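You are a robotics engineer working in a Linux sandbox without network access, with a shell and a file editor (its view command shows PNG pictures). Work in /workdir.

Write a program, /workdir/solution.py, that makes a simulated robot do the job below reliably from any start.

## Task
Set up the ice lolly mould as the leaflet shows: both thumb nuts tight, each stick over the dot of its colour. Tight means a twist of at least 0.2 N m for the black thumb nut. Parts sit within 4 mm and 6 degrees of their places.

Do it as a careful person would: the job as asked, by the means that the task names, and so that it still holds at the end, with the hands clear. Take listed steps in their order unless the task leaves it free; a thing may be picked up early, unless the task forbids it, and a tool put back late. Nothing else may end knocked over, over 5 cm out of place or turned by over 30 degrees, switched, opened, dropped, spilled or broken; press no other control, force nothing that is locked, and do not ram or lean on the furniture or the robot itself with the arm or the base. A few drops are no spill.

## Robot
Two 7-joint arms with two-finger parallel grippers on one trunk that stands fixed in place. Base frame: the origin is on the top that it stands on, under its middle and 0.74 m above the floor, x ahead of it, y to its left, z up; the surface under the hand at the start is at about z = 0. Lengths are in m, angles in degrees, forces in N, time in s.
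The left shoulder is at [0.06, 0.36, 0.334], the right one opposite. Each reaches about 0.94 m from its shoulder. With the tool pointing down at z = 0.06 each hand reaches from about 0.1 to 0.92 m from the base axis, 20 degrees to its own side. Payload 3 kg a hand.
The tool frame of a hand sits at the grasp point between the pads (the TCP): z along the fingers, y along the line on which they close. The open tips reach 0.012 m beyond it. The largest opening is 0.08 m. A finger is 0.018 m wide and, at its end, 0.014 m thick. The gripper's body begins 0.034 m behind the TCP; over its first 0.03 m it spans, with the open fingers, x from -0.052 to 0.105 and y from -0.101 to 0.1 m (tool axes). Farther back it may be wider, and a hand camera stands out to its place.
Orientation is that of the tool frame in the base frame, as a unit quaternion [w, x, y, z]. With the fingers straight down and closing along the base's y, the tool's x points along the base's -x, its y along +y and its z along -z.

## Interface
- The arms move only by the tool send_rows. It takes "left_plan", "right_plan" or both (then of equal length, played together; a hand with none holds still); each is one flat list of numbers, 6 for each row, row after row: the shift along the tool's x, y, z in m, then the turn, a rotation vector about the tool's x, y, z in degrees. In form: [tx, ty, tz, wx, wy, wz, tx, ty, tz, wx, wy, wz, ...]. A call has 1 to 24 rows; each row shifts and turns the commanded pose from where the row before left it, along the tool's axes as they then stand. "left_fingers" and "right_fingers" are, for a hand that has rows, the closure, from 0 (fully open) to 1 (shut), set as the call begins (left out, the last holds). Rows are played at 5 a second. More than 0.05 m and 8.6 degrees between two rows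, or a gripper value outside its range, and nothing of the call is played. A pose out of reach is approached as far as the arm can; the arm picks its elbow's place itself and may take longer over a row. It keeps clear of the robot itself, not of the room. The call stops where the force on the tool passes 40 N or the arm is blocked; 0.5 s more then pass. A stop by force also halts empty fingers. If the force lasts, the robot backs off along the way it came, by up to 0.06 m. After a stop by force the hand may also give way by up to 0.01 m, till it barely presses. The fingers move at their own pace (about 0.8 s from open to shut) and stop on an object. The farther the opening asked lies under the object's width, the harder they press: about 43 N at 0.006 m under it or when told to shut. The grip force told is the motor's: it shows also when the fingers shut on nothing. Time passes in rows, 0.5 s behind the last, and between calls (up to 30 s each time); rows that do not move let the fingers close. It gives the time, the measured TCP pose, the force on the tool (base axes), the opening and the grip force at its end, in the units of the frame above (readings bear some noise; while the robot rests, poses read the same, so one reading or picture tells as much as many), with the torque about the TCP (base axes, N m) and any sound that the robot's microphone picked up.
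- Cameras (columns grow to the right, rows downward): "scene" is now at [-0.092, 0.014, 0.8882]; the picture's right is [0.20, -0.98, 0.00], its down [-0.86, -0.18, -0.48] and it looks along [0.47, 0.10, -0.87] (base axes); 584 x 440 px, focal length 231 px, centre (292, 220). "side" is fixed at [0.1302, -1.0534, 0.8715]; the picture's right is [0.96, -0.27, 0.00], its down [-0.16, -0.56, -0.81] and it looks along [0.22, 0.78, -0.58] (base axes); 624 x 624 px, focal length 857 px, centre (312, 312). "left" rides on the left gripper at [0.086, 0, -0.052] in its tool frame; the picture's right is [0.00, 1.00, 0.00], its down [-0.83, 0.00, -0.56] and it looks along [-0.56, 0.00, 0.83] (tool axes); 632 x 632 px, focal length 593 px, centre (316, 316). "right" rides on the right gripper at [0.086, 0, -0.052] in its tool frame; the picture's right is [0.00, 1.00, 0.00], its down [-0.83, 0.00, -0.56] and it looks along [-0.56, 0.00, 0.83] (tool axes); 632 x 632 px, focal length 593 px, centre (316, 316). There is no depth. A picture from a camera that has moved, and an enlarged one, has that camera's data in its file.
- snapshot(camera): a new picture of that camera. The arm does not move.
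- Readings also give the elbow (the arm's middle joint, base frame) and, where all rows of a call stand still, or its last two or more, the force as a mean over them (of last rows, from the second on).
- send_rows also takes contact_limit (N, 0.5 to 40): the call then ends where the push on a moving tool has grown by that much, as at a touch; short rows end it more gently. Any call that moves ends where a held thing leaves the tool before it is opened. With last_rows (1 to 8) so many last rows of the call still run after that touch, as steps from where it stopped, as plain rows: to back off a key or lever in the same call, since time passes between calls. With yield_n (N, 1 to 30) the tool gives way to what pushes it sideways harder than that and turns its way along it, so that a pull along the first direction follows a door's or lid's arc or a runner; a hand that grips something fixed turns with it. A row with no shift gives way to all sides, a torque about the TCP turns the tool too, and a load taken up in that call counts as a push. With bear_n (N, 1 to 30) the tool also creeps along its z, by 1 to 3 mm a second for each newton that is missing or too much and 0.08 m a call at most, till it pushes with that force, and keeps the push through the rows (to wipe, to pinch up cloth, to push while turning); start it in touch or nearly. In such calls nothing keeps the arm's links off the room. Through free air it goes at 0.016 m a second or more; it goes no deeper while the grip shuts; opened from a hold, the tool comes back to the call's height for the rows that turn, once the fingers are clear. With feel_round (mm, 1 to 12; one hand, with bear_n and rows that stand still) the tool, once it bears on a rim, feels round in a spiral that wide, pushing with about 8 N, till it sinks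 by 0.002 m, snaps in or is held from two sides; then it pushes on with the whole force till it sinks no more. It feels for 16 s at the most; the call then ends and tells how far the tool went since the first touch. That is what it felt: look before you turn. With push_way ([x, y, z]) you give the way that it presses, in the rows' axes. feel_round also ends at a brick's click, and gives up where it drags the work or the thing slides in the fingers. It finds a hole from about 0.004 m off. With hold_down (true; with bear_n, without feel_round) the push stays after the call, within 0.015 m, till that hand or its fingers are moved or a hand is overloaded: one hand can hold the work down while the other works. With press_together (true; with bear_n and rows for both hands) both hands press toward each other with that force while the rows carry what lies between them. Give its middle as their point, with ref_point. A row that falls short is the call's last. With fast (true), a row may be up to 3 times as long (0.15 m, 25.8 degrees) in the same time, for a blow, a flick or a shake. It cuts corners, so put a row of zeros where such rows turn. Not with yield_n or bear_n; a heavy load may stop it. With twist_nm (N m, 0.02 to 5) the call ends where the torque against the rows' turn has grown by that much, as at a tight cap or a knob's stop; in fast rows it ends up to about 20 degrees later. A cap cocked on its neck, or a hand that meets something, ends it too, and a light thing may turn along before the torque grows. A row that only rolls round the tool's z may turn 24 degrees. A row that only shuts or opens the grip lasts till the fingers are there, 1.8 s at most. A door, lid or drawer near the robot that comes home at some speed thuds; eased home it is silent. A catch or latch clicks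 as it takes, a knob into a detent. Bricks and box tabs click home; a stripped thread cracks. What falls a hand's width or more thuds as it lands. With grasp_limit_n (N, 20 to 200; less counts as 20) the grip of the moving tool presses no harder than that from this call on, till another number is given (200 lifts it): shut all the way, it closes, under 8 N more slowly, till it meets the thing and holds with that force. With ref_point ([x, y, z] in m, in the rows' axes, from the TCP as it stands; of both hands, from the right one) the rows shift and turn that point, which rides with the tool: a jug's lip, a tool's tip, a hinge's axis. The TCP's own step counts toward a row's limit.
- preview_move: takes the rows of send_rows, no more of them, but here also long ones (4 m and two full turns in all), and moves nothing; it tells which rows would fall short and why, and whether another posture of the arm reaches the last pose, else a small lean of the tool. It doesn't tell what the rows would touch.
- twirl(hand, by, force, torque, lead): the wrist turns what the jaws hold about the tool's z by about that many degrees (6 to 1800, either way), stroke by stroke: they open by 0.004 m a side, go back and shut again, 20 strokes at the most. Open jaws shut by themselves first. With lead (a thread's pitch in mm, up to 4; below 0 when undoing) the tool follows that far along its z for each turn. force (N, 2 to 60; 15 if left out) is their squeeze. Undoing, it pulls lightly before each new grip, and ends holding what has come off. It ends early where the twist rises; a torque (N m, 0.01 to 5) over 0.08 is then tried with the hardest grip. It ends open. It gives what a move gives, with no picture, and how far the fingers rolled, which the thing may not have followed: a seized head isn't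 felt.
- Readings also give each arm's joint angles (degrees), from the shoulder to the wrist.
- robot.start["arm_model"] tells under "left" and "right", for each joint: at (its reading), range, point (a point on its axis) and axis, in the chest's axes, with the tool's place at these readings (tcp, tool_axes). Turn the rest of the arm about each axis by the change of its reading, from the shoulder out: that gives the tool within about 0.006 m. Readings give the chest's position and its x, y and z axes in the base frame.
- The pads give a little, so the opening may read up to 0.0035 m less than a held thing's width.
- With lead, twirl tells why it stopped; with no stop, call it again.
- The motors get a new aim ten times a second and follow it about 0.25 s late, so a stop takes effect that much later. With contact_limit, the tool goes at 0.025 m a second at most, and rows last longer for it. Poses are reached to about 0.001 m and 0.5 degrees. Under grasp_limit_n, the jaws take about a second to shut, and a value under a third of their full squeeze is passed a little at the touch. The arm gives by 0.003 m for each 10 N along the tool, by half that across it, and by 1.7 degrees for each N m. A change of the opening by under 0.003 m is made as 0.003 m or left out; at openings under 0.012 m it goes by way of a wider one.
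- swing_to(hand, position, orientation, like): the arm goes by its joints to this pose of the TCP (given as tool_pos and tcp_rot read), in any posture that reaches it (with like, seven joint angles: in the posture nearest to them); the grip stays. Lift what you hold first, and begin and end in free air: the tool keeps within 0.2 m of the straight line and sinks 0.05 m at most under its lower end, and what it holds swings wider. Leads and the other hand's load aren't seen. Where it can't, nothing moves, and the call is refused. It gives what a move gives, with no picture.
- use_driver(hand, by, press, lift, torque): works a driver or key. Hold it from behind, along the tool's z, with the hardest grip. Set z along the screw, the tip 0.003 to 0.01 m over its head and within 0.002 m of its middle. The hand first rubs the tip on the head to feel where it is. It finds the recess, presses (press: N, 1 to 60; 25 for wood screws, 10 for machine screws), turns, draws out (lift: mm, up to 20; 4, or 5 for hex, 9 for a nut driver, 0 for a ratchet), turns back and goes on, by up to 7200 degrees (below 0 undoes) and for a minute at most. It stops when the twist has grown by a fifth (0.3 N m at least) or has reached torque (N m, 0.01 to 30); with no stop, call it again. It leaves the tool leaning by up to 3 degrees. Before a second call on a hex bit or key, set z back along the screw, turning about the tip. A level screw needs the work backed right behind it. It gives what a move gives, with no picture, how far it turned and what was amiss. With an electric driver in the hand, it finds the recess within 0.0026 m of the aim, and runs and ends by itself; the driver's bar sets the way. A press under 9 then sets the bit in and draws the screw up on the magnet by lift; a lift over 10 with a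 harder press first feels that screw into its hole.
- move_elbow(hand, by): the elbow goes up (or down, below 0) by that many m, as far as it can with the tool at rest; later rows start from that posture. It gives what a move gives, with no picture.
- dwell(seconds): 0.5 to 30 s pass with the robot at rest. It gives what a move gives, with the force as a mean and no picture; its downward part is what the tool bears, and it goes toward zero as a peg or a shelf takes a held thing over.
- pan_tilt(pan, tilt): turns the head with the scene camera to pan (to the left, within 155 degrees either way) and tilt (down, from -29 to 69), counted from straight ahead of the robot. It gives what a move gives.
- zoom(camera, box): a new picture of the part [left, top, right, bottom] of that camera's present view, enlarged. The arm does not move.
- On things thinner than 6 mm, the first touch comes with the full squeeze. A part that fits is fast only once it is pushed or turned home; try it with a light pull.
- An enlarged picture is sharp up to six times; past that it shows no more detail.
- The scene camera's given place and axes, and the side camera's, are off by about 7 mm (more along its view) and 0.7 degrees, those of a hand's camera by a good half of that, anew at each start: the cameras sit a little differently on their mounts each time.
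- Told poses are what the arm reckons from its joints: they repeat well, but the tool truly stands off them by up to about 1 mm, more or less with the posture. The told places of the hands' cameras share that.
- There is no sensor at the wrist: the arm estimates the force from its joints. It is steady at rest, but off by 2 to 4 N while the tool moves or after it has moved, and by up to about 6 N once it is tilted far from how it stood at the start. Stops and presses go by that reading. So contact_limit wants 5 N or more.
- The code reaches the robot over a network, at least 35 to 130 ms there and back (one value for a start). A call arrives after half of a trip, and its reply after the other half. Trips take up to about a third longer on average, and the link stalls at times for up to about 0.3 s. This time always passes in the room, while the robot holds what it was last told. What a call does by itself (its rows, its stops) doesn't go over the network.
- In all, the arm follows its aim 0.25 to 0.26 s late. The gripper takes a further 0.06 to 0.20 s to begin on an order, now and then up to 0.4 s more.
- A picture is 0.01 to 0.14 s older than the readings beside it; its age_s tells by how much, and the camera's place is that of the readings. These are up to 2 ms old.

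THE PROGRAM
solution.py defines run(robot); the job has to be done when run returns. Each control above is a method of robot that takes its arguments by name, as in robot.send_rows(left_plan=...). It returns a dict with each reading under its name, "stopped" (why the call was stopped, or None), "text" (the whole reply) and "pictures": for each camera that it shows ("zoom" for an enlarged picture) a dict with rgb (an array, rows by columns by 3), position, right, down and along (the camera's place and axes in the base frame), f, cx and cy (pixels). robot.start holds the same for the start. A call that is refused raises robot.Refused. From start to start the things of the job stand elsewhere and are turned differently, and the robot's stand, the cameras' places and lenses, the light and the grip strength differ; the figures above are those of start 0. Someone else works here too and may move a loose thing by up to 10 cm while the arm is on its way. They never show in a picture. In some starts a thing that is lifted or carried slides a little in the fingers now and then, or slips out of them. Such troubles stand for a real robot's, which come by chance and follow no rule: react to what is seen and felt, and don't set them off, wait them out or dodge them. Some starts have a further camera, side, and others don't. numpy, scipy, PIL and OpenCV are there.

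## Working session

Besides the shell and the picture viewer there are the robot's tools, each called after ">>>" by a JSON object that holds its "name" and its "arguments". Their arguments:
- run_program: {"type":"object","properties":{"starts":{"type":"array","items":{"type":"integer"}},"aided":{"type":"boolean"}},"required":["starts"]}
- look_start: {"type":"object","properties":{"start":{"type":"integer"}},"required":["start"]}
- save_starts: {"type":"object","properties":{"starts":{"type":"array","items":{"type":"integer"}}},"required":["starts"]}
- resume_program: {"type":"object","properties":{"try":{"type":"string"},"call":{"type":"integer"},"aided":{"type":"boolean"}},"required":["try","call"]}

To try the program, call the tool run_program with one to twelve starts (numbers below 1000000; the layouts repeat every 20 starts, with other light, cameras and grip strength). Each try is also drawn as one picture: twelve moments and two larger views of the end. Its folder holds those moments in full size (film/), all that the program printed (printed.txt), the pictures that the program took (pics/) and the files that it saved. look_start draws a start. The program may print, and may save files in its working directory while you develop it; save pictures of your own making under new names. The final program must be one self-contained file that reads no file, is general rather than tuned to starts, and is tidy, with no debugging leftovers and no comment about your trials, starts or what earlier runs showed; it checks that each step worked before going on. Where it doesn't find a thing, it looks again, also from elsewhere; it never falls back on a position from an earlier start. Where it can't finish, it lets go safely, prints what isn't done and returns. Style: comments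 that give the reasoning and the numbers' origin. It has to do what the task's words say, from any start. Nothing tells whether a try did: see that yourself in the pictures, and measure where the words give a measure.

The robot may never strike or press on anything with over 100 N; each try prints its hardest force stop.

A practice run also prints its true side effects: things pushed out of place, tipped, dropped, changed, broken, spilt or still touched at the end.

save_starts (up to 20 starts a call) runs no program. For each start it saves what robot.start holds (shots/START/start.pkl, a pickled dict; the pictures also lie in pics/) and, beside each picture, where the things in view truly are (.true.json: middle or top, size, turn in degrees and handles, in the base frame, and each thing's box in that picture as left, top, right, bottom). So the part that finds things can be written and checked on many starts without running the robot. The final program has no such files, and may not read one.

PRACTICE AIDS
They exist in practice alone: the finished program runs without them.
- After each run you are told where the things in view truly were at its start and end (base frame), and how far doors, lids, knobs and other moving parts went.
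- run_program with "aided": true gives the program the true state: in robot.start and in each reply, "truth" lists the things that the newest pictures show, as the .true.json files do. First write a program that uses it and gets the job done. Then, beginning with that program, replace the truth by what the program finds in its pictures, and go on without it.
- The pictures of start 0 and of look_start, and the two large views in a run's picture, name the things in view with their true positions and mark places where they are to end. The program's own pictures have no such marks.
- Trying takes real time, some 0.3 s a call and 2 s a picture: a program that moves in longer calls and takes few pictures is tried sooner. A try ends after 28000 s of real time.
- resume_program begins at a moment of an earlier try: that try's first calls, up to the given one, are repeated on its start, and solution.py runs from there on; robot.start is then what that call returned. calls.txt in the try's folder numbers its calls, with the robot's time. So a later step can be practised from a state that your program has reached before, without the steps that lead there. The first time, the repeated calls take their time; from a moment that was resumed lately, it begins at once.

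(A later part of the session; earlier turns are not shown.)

```bash
cd /workdir; cat src/p3_arm.py src/p4_plan.py
```

```text
# ---------------------------------------------------------------- the arms

BENCH = ((-0.08, -0.9), (0.76, 0.9))    # the most that the table can span, from the arms' feet on
DOWN = pose(pitch=180)                  # the tool with its fingers straight down
# The hand camera as drawn: 0.0864 m out, 0.052 m back, leaning in by 34.2 degrees.
LEAN = 34.22
MOUNT = pose(0.0864, 0, -0.052, pitch=-LEAN) @ pose(yaw=90)
# Shoulder to elbow to wrist to TCP with all joints at zero, from arm_model's points.
UPPER_ARM, FOREARM = np.array([0.0825, 0, 0.316]), np.array([-0.0825, 0, 0.384])
WRIST = np.array([-0.088, 0, 0.207])
OPEN = 0.08


class Trouble(Exception):
    """A step did not work out; it may be tried again after a new look."""


class Slip(Trouble):
    """A part has left the fingers."""

    def __init__(self, thing):
        super().__init__(f"the {thing.shape.name} slipped out of the fingers")
        self.thing = thing


class Refusal(Trouble):
    """The robot would not begin a move."""


def finger_solids(gap):
    """The fingers as the hand camera sees them, in the tool's frame."""
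    return [np.array([(x, side * (gap / 2 + y), z) for x in (-0.0105, 0.0105)
                      for y, z in ((0, 0.013), (0.016, 0.013), (0, -0.034), (0.034, -0.034))])
            for side in (-1, 1)]


@functools.cache
def hand_boxes(gap):
    """Low and high corners of boxes around the hand, in the tool's frame."""
    g = gap / 2
    return np.array([
        ((-0.009, g, -0.010), (0.009, g + 0.015, 0.012)),           # finger tips
        ((-0.009, -g - 0.015, -0.010), (0.009, -g, 0.012)),
        ((-0.011, g, -0.034), (0.011, g + 0.026, -0.010)),          # finger roots
        ((-0.011, -g - 0.026, -0.034), (0.011, -g, -0.010)),
        ((-0.023, -0.102, -0.070), (0.023, 0.102, -0.034)),         # palm
        ((-0.032, -0.102, -0.100), (0.032, 0.102, -0.070)),
        ((-0.052, -0.025, -0.125), (0.118, 0.025, -0.042)),         # camera and its clamp
        ((-0.047, -0.095, -0.160), (0.047, 0.095, -0.100))])        # last link


def balls(a, b, radius):
    """Balls (x, y, z, radius) that fill a rod from a to b."""
    span = np.subtract(b, a)
    count = int(norm(span) / 0.03) + 2
    rod = np.full((count, 4), radius)
    rod[:, :3] = a + np.arange(count)[:, None] / (count - 1) * span
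    return rod


# The head's mast leans back from a bracket on a round foot between the arms.
MAST = np.vstack([balls((0, 0, 0.11), (-0.16, 0, 0.85), 0.025),
                  balls((-0.08, 0, 0.08), (0.04, 0, 0.08), 0.036),
                  balls((0, 0, 0.01), (0, 0, 0.04), 0.055)])


class Arm:
    def __init__(self, robot, readings, side):
        self.robot, self.readings, self.side = robot, readings, side
        model = robot.start["arm_model"][side]
        self.shoulder = np.add(robot.start["chest position"], model["point"][0])
        self.column = balls(self.shoulder * (1, 1, 0), self.shoulder, 0.069)
        self.column[self.column[:, 2] < 0.17, 3] = 0.08     # the controller gives its foot a wider berth
        self.low, self.high = np.array(model["range"], float).T
        self.out = 1 if side == "left" else -1
        # The left arm is the right one's mirror image: its rolling joints count backwards.
        self.signs = np.where(np.arange(7) % 2, 1, -self.out)
        self.mount = MOUNT
        self.barred = []            # poses that the robot would not or could not reach
        self.aim = self.tool        # the commanded pose, from which rows count
        self.held = self.grip = None
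        self.grasp = None           # the tool in the held part's frame, as last measured
        self.taken = None           # the picture of that part as the fingers had just closed on it
        self.askew = False          # whether it has to be set down and taken anew

    def read(self, name):
        return np.array(self.readings[f"{self.side}_{name}"], float)

    @property
    def tool(self):
        return rigid(Rotation.from_quat(np.roll(self.read("tcp_rot"), -1)).as_matrix(),
                     self.read("tool_pos"))

    @property
    def joints(self):
        return self.read("joint angles")

    @property
    def gap(self):
        return float(self.read("finger_gap"))

    def forward(self, joints):
        """The tool's pose at these joint angles, and balls that fill the moving links."""
        q = joints * self.signs
        R = turn(2, q[0]) @ turn(1, q[1]) @ turn(2, q[2])
        elbow = self.shoulder + R @ UPPER_ARM
        R = R @ turn(1, q[3])
        wrist, elbow_axis = elbow + R @ FOREARM, R[:, 1]
        R = R @ turn(2, q[4]) @ turn(1, q[5])
        tool = rigid(R @ turn(2, q[6]), wrist + R @ WRIST)
        return tool, np.vstack([balls(elbow - 0.05 * elbow_axis, elbow + 0.05 * elbow_axis, 0.065),
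                                balls(elbow, wrist, 0.07),
                                balls(wrist - 0.055 * R[:, 1], wrist + 0.055 * R[:, 1], 0.055),
                                balls(*apply(tool, [(0, 0, -0.17), (0, 0, -0.25)]), 0.05)])

    def postures(self, tool):
        """All joint angles that reach a pose, in closed form for each angle of joint 7."""
        q7 = np.arange(self.low[6], self.high[6], 1.5) * self.signs[6]
        R6 = tool[:3, :3] @ turn(2, -q7)
        span = tool[:3, 3] - R6 @ WRIST - self.shoulder
        with np.errstate(invalid="ignore"):
            # The span from shoulder to wrist sets the elbow by the law of cosines.
            bend = np.arccos(((span ** 2).sum(1) - UPPER_ARM @ UPPER_ARM - FOREARM @ FOREARM)
                             / (2 * norm(UPPER_ARM) * norm(FOREARM)))
            q4 = np.degrees(bend + np.arctan2(*UPPER_ARM[::2]) - np.arctan2(*FOREARM[::2]))
            # Joints 5 and 6 turn that span as the hand sees it into the forearm's.
            u = turn(1, -q4) @ UPPER_ARM + FOREARM
            v = np.einsum("nji,nj->ni", R6, span)
            first = np.arcsin(-v[:, 1] / u[:, 0])
            found = []
            for q5 in (first, np.pi - first):
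                q6 = np.arctan2(u[:, 0] * np.cos(q5), u[:, 2]) - np.arctan2(v[:, 0], v[:, 2])
                q5, q6 = np.degrees([q5, q6])
                R = R6 @ turn(1, -q6) @ turn(2, -q5) @ turn(1, -q4)
                q1, q2, q3 = np.degrees([np.arctan2(R[:, 1, 2], R[:, 0, 2]), np.arccos(R[:, 2, 2]),
                                         np.arctan2(R[:, 2, 1], -R[:, 2, 0])])
                found += [np.stack([q1, q2, q3, q4, q5, q6, q7], 1),
                          np.stack([q1 + 180, -q2, q3 + 180, q4, q5, q6, q7], 1)]
            q = np.vstack(found) * self.signs
            q[:, :6] = (q[:, :6] + 180) % 360 - 180
        return q[np.isfinite(q).all(1)]

    def strain(self, q):
        """How awkward postures are: near a joint's end, stretched, or twisted."""
        room = np.minimum(q - self.low, self.high - q)
        room[..., 3] = np.minimum(room[..., 3], q[..., 3] - 30)     # straight at 27 degrees
        room[..., 5] = np.minimum(room[..., 5], q[..., 5] + 5)      # wrist singular at 0
        cost = (((16 - room).clip(0) / 8) ** 2).sum(-1)
        cost += (q[..., 2] / 70) ** 2 + (q[..., 4] / 110) ** 2 + ((100 - q[..., 3]).clip(0) / 40) ** 2
        return np.where(room.min(-1) > 5, cost, np.inf)

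    def upper(self, joints):
        """Balls that fill the arm from its foot to its elbow."""
        q = joints * self.signs
        R = turn(2, q[0]) @ turn(1, q[1])
        return np.vstack([self.column, balls(self.shoulder - 0.08 * R[:, 1], self.shoulder + 0.08 * R[:, 1], 0.07),
                          balls(self.shoulder, self.shoulder + R @ turn(2, q[2]) @ UPPER_ARM, 0.07)])

    def body(self, joints):
        """Balls that fill the whole arm."""
        tool, links = self.forward(joints)
        return np.vstack([self.upper(joints), links, balls(*apply(tool, [(0, 0, -0.07), (0, 0, -0.1)]), 0.11)])

    def call(self, control, **arguments):
        """Send a control and keep its readings.  Notices a part that has gone."""
        try:
            reply = getattr(self.robot, control)(**arguments)
        except self.robot.Refused as refusal:
            raise Refusal(f"{control} was refused: {refusal}") from None
        self.readings.update(reply)
        if self.held and (self.gap < 0.3 * self.grip.width or "left the tool" in (reply["stopped"] or "")):
            thing, self.held, self.aim = self.held, None, self.tool
            thing.pose = self.tool @ inv(self.grasp)
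            raise Slip(thing)
        return reply

    def rows(self, start, end, count):
        """Equal rows along the straight line between two poses."""
        step = rotvec(inv(start) @ end) / count
        shift = (end[:3, 3] - start[:3, 3]) / count
        R, spin = start[:3, :3], Rotation.from_rotvec(step, degrees=True).as_matrix()
        rows = []
        for _ in range(count):
            rows += [*map(float, shift @ R), *map(float, step)]
            R = R @ spin
        return rows

    def can_go(self, *poses):
        """Whether the robot itself finds these straight moves in reach."""
        path = [self.aim, *poses]
        rows = sum((self.rows(a, b, 4) for a, b in zip(path, poses)), [])
        return "fall short" not in self.robot.preview_move(**{f"{self.side}_plan": rows})["text"]

    def line(self, goal, speed=0.15, touch=None):
        """Go straight to a pose.  With touch (N), stop at a contact and return False."""
        distance, angle = apart(self.aim, goal)
        # A row lasts 0.2 s and may turn by 8.6 degrees.
        left = int(max(1, np.ceil(distance / (0.2 * speed)), np.ceil(angle / 7.5)))
        limit = {"contact_limit": touch} if touch else {}
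        while left:
            start, count = self.aim, min(left, 24)
            rows = self.rows(start, goal, left)[:6 * count]
            reply = self.call("send_rows", **{f"{self.side}_plan": rows}, **limit)
            for row in np.reshape(rows, (-1, 6)):
                self.aim = self.aim @ nudge(row)
            left -= count
            if touch and "the force on the tool" in (reply["stopped"] or ""):
                # The commanded pose stays on the line, as far along as the tool got.
                way = goal[:3, 3] - start[:3, 3]
                done = np.clip((self.tool - start)[:3, 3] @ way / (way @ way + 1e-12), 0, 1)
                self.aim = blend(start, goal, done)
                return False
            self.check(reply, goal)
        return True

    def swing(self, joints, halvings=3):
        """Go by the joints to a posture; in two halves, where one swing won't do."""
        start, goal = self.joints, self.forward(joints)[0]
        path = np.array([self.forward(q)[0][:3, 3] for q in np.linspace(start, joints, 9)])
        # swing_to's own bounds are 0.2 m off the line and 0.05 m down.
        if not halvings or (norm(path - np.linspace(path[0], path[-1], 9), axis=1).max() < 0.16
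                            and path[:, 2].min() > path[[0, -1], 2].min() - 0.04):
            try:
                reply = self.call("swing_to", hand=self.side, position=goal[:3, 3].tolist(), like=joints.tolist(),
                                  orientation=np.roll(Rotation.from_matrix(goal[:3, :3]).as_quat(), 1).tolist())
                self.aim = goal
                self.check(reply, goal)
                return
            except Refusal:
                if not halvings:
                    raise
        self.swing((start + joints) / 2, halvings - 1)
        self.swing(joints, halvings - 1)

    def check(self, reply, goal):
        """Make sure that the tool has followed its aim; if not, that goal is not tried again."""
        if reply["stopped"] or not near(self.tool, self.aim, 0.008, 3):
            self.aim = self.tool
            self.barred.append(goal)
            raise Trouble(f"the {self.side} arm fell short: {reply['stopped']}")

    def fingers(self, gap, force=200):
        """Drive the fingers to an opening; 200 N stands for no limit."""
        self.call("send_rows", grasp_limit_n=force,
                  **{f"{self.side}_plan": [0.0] * 6,
                     f"{self.side}_fingers": float(np.clip(1 - gap / OPEN, 0, 1))})

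    def look(self):
        # A picture is older than its readings, so let the arm come to rest first.
        self.call("send_rows", **{f"{self.side}_plan": [0.0] * 6})
        return View(self.robot.snapshot(camera=self.side)["pictures"][self.side], self)


# ---------------------------------------------------------------- planning moves

CORNERS = grid((0, 1), (0, 1), (0, 1))
# An idle arm waits out to its own side and high, where it hides nothing.  The bulge of
# its shoulder leaves the other arm room ahead of it, or in the second posture beside it.
PARKED = np.array([30.0, -15, -95, 116, -15, 75, 0]), np.array([-65.0, -10, 0, 120, 0, 72, 0])


def outside(boxes, points):
    """Each point's distance from the nearest of the boxes."""
    p, boxes = np.ascontiguousarray(points.T), boxes[..., None]
    beyond = np.maximum(np.maximum(boxes[:, 0] - p, p - boxes[:, 1]), 0)
    return np.sqrt((beyond ** 2).sum(1).min(0))


def box_room(boxes, where, clutter):
    """The least distance of boxes from the clutter, up to 0.03 m, and their corners."""
    corners = apply(where, np.where(CORNERS[:, None], boxes[:, 0], boxes[:, 1]).reshape(-1, 3))
    low, high = corners.min(0) - 0.03, corners.max(0) + 0.03
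    close = clutter[slice(*np.searchsorted(clutter[:, 1], (low[1], high[1])))]
    close = close[(close[:, 2] > low[2]) & (close[:, 0] > low[0]) & (close[:, 0] < high[0])]
    return outside(boxes, (close - where[:3, 3]) @ where[:3, :3]).min(initial=0.03), corners


def load_room(shape, where, clutter):
    return box_room(shape.box[None], where, clutter)[0]


def ball_room(boxes, where, *groups):
    """The least distance of boxes from some groups of balls."""
    spots = np.vstack(groups)
    return (outside(boxes, apply(inv(where), spots[:, :3])) - spots[:, 3]).min()


class Bench:
    """What stands where, and how the arms get about without touching it."""

    def __init__(self, robot):
        self.robot = robot
        readings = dict(robot.start)
        self.arms = [Arm(robot, readings, side) for side in ("left", "right")]
        self.things = []
        self.wall = 0.6         # how far ahead the arms may go; cautious until it is measured
        self.park(PARKED[0])

    def park(self, posture):
        """Choose how an idle arm waits.  The controller wants about 0.01 m between its own links."""
        self.rest = posture
        self.still = {arm: np.vstack([MAST, self.other(arm).body(posture)]) + (0, 0, 0, 0.01) for arm in self.arms}
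        return True

    def other(self, arm):
        return self.arms[arm is self.arms[0]]

    def all(self, *shapes):
        return [thing for thing in self.things if thing.shape in shapes]

    def held(self):
        return [arm.held for arm in self.arms if arm.held]

    def clutter(self, but=()):
        """Points on everything that the hand must not touch, in the order of their y."""
        but = [*but, *self.held()]
        points = np.vstack([np.zeros((0, 3))] + [apply(thing.pose, thing.shape.skin)
                                                 for thing in self.things if thing not in but])
        return np.asfortranarray(points[np.argsort(points[:, 1])])

    def floor(self, points):
        """The height of the table, or of the board on it, under each point."""
        height = np.zeros(np.shape(points)[:-1])
        for board in self.all(TRAY, HOLDER):
            over = np.abs(apply(inv(board.pose), points)) < board.shape.box[1]
            height = np.where(over[..., 0] & over[..., 1], BOARD_Z, height)
        return height

    def hand_room(self, tool, gap, clutter):
        """The hand's least distance from things, table and wall, counted up to 0.03 m."""
        room, corners = box_room(hand_boxes(gap), tool, clutter)
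        return min(room, (corners[:, 2] - self.floor(corners)).min(), self.wall - corners[:, 0].max())

    def own_room(self, arm, tool, gap):
        """The hand's least distance from the rest of the robot."""
        return ball_room(hand_boxes(gap), tool, self.still[arm], arm.column + (0, 0, 0, 0.01))

    def link_room(self, arm, joints, clutter):
        """The least distance of the arm's links from all of these."""
        links = arm.forward(joints)[1]
        low, high = links[:, :3].min(0) - 0.11, links[:, :3].max(0) + 0.11
        close = clutter[(clutter[:, 2] > low[2]) & (clutter[:, 0] < high[0])]
        spots = np.vstack([self.still[arm], np.c_[close, np.zeros(len(close))]])
        gaps = cdist(links[:, :3], spots[:, :3]) - links[:, 3:] - spots[:, 3]
        return min(gaps.min(), (links[:, 2] - links[:, 3]).min(),
                   self.wall - (links[:, 0] + links[:, 3]).max())

    def reach(self, arm, poses, gap, clutter):
        """The cost of going straight through these poses, and the posture to begin in."""
        if (any(self.hand_room(tool, gap, clutter) < 0.0004 for tool in poses[::-1])
                or any(near(tool, barred, 0.01, 5) for barred in arm.barred for tool in poses)):
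            return np.inf, None
        own = min(self.own_room(arm, tool, gap) for tool in poses)
        if own < 0 or not np.isfinite(arm.strain(arm.postures(poses[-1]))).any():
            return np.inf, None
        q = arm.postures(poses[0])
        cost = arm.strain(q)
        chain, cost = [q[cost < 10]], cost[cost < 10]
        for tool in poses[1:]:      # the arm takes the nearest posture; a jump means there is none
            q = arm.postures(tool)
            if not len(q) or not np.isfinite(cost).any():
                return np.inf, None
            q = q[cdist(chain[-1], q).argmin(1)]
            jump = np.abs(q - chain[-1]).max(1)
            cost = np.maximum(cost, arm.strain(q) + ((jump - 25).clip(0) / 10) ** 2)
            chain.append(q)
        best = np.inf, None
        cost = cost + (max(0, 0.04 - own) / 0.02) ** 2
        for i in np.argsort(cost)[::2]:
            if cost[i] > min(best[0] - 0.1, 10):
                break
            links = min(self.link_room(arm, q[i], clutter) for q in chain[:1] + chain[:0:-3])
            total = cost[i] + (max(0, 0.04 - links) / 0.02) ** 2
            if links > 0.005 and total < best[0]:
                best = total, chain[0][i]
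        return best

    def room_at(self, arm, joints, clutter):
        """The least distance of arm, hand and load from anything, in one posture."""
        tool = arm.forward(joints)[0]
        rooms = [self.hand_room(tool, arm.gap, clutter), self.own_room(arm, tool, arm.gap),
                 self.link_room(arm, joints, clutter)]
        if arm.held:        # the robot keeps clear of itself, but knows nothing of its load
            shape, where = arm.held.shape, tool @ inv(arm.grasp)
            rooms += [load_room(shape, where, clutter),
                      ball_room(shape.box[None], where, self.still[arm], arm.upper(joints))]
        return min(rooms)

    def route(self, arm, goal, refused):
        """Postures to swing through, so that the way to the goal is clear."""
        clutter, start = self.clutter(), arm.joints

        def clear(a, b, margin):
            if any(np.abs(np.r_[a, b] - swing).max() < 12 for swing in refused):
                return False
            count = max(12, int(np.abs(b - a)[:6].max() / 4))
            return all(self.room_at(arm, a + k / count * (b - a), clutter) >= margin
                       for k in sorted(range(1, count), key=lambda k: k % 4))

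        # Leaning the shoulder back lifts the hand and bending the elbow draws it in.
        # The arm's turn, its stretch and the hand's roll may each be done early or late.
        vias = []
        for (lift, bend), (turned, stretched), rolled, twist in itertools.product(
                ((0, 0), (15, 0), (20, 20), (15, -15), (30, 0), (0, -25), (40, 25), (30, -20)),
                ((0.5, 0.5), (0.5, 0.2), (0.5, 0.8), (0.25, 0.25), (0.75, 0.75), (0, 0), (1, 1)),
                (0.5, 1, 0), (1, 0)):
            via = start + np.array([turned, stretched] * 3 + [rolled]) * (goal - start)
            via = via * (1, 1, twist, 1, twist, 1, 1) + (0, -lift, 0, bend, 0, lift - bend, 0)
            if np.isfinite(arm.strain(via)):
                vias.append(via)
        most = min(0.028, *(self.room_at(arm, q, clutter) for q in (start, goal)))
        for margin in (most - 0.003, min(most - 0.003, 0.008)):
            if clear(start, goal, margin):
                return [goal]
            firsts, lasts = [], []
            for via in vias:
                first, last = clear(start, via, margin), clear(via, goal, margin)
                if first and last:
                    return [via, goal]
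                firsts, lasts = firsts + [via] * first, lasts + [via] * last
            for first, last in itertools.product(firsts[::4], lasts[::4]):
                if clear(first, last, margin):
                    return [first, last, goal]
        return None

    def stand_off(self, arm, joints):
        """A posture like this one, 0.045 m or more from the mast and the other arm.
        Closer than that, swing_to may find no way, while straight moves still do."""
        tool, clutter = arm.forward(joints)[0], self.clutter()
        best, most = joints, self.own_room(arm, tool, arm.gap)
        for yaw in range(0, 360, 30) if most < 0.045 else ():
            aside = pose(*turn(2, yaw) @ (0.06, 0, 0.02)) @ tool
            q = min(arm.postures(aside), key=lambda q: norm(q - joints), default=joints)
            room = self.own_room(arm, aside, arm.gap)
            if (room > most and np.abs(q - joints).max() < 25 and arm.strain(q) < 10
                    and self.room_at(arm, q, clutter) > 0.008):
                best, most = q, room
        return best

    def travel(self, arm, joints):
        """Swing to a posture, after the other arm has made room."""
        idle = self.other(arm)
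        if np.abs(idle.joints - self.rest)[:4].max() > 15 and joints is not self.rest:
            self.travel(idle, self.rest)
        here, refused = arm.joints, []
        start, goal = self.stand_off(arm, here), self.stand_off(arm, joints)
        if start is not here:
            arm.line(arm.forward(start)[0])
        while len(refused) < 5 and (route := self.route(arm, goal, refused)):
            try:
                for posture in route:
                    arm.swing(posture)
                if goal is not joints:
                    arm.line(arm.forward(joints)[0])
                return
            except Refusal:
                refused.append(np.r_[arm.joints, posture])
        arm.barred.append(arm.forward(joints)[0])
        raise Refusal(f"the {arm.side} arm has no clear way")

    def descend(self, arm, goal, but=()):
        """Go straight down to a pose; slowly and by feel, where the hand passes close by something."""
        clutter = self.clutter(but)
        room = min(self.hand_room(blend(arm.aim, goal, t), arm.gap, clutter) for t in np.linspace(0, 1, 16))
        if not arm.line(goal, 0.12, touch=10 * (room < 0.008)):
            arm.barred.append(goal)
            raise Trouble(f"the {arm.side} hand met something on its way down")

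    def look_from(self, arm, tools):
        """A picture from the best of some tool poses, each given with a cost; or None."""
        clutter = self.clutter()
        options = [(extra, *self.reach(arm, [tool], OPEN, clutter)) for extra, tool in tools]
        for _, cost, joints in sorted(options, key=lambda entry: entry[0] + entry[1])[:2]:
            if np.isfinite(cost) and self.room_at(arm, joints, clutter) > 0.005:
                with contextlib.suppress(Refusal):
                    self.travel(arm, joints)
                    return arm.look()
        return None

    def draw_back(self, arm):
        """Straight up and away from the wall, which a swing's arc could meet."""
        x, y, z = arm.aim[:3, 3]
        arm.line(pose(min(0, self.wall - 0.22 - x), 0, max(0, 0.36 - z)) @ arm.aim, speed=0.2)


def facing(point, yaw, pitch, distance):
    """The tool pose whose camera looks at a point from that far."""
    R = (pose(yaw=yaw) @ DOWN @ pose(pitch=pitch))[:3, :3]
    return rigid(R, point - R @ apply(MOUNT, (0, 0, distance)))
```

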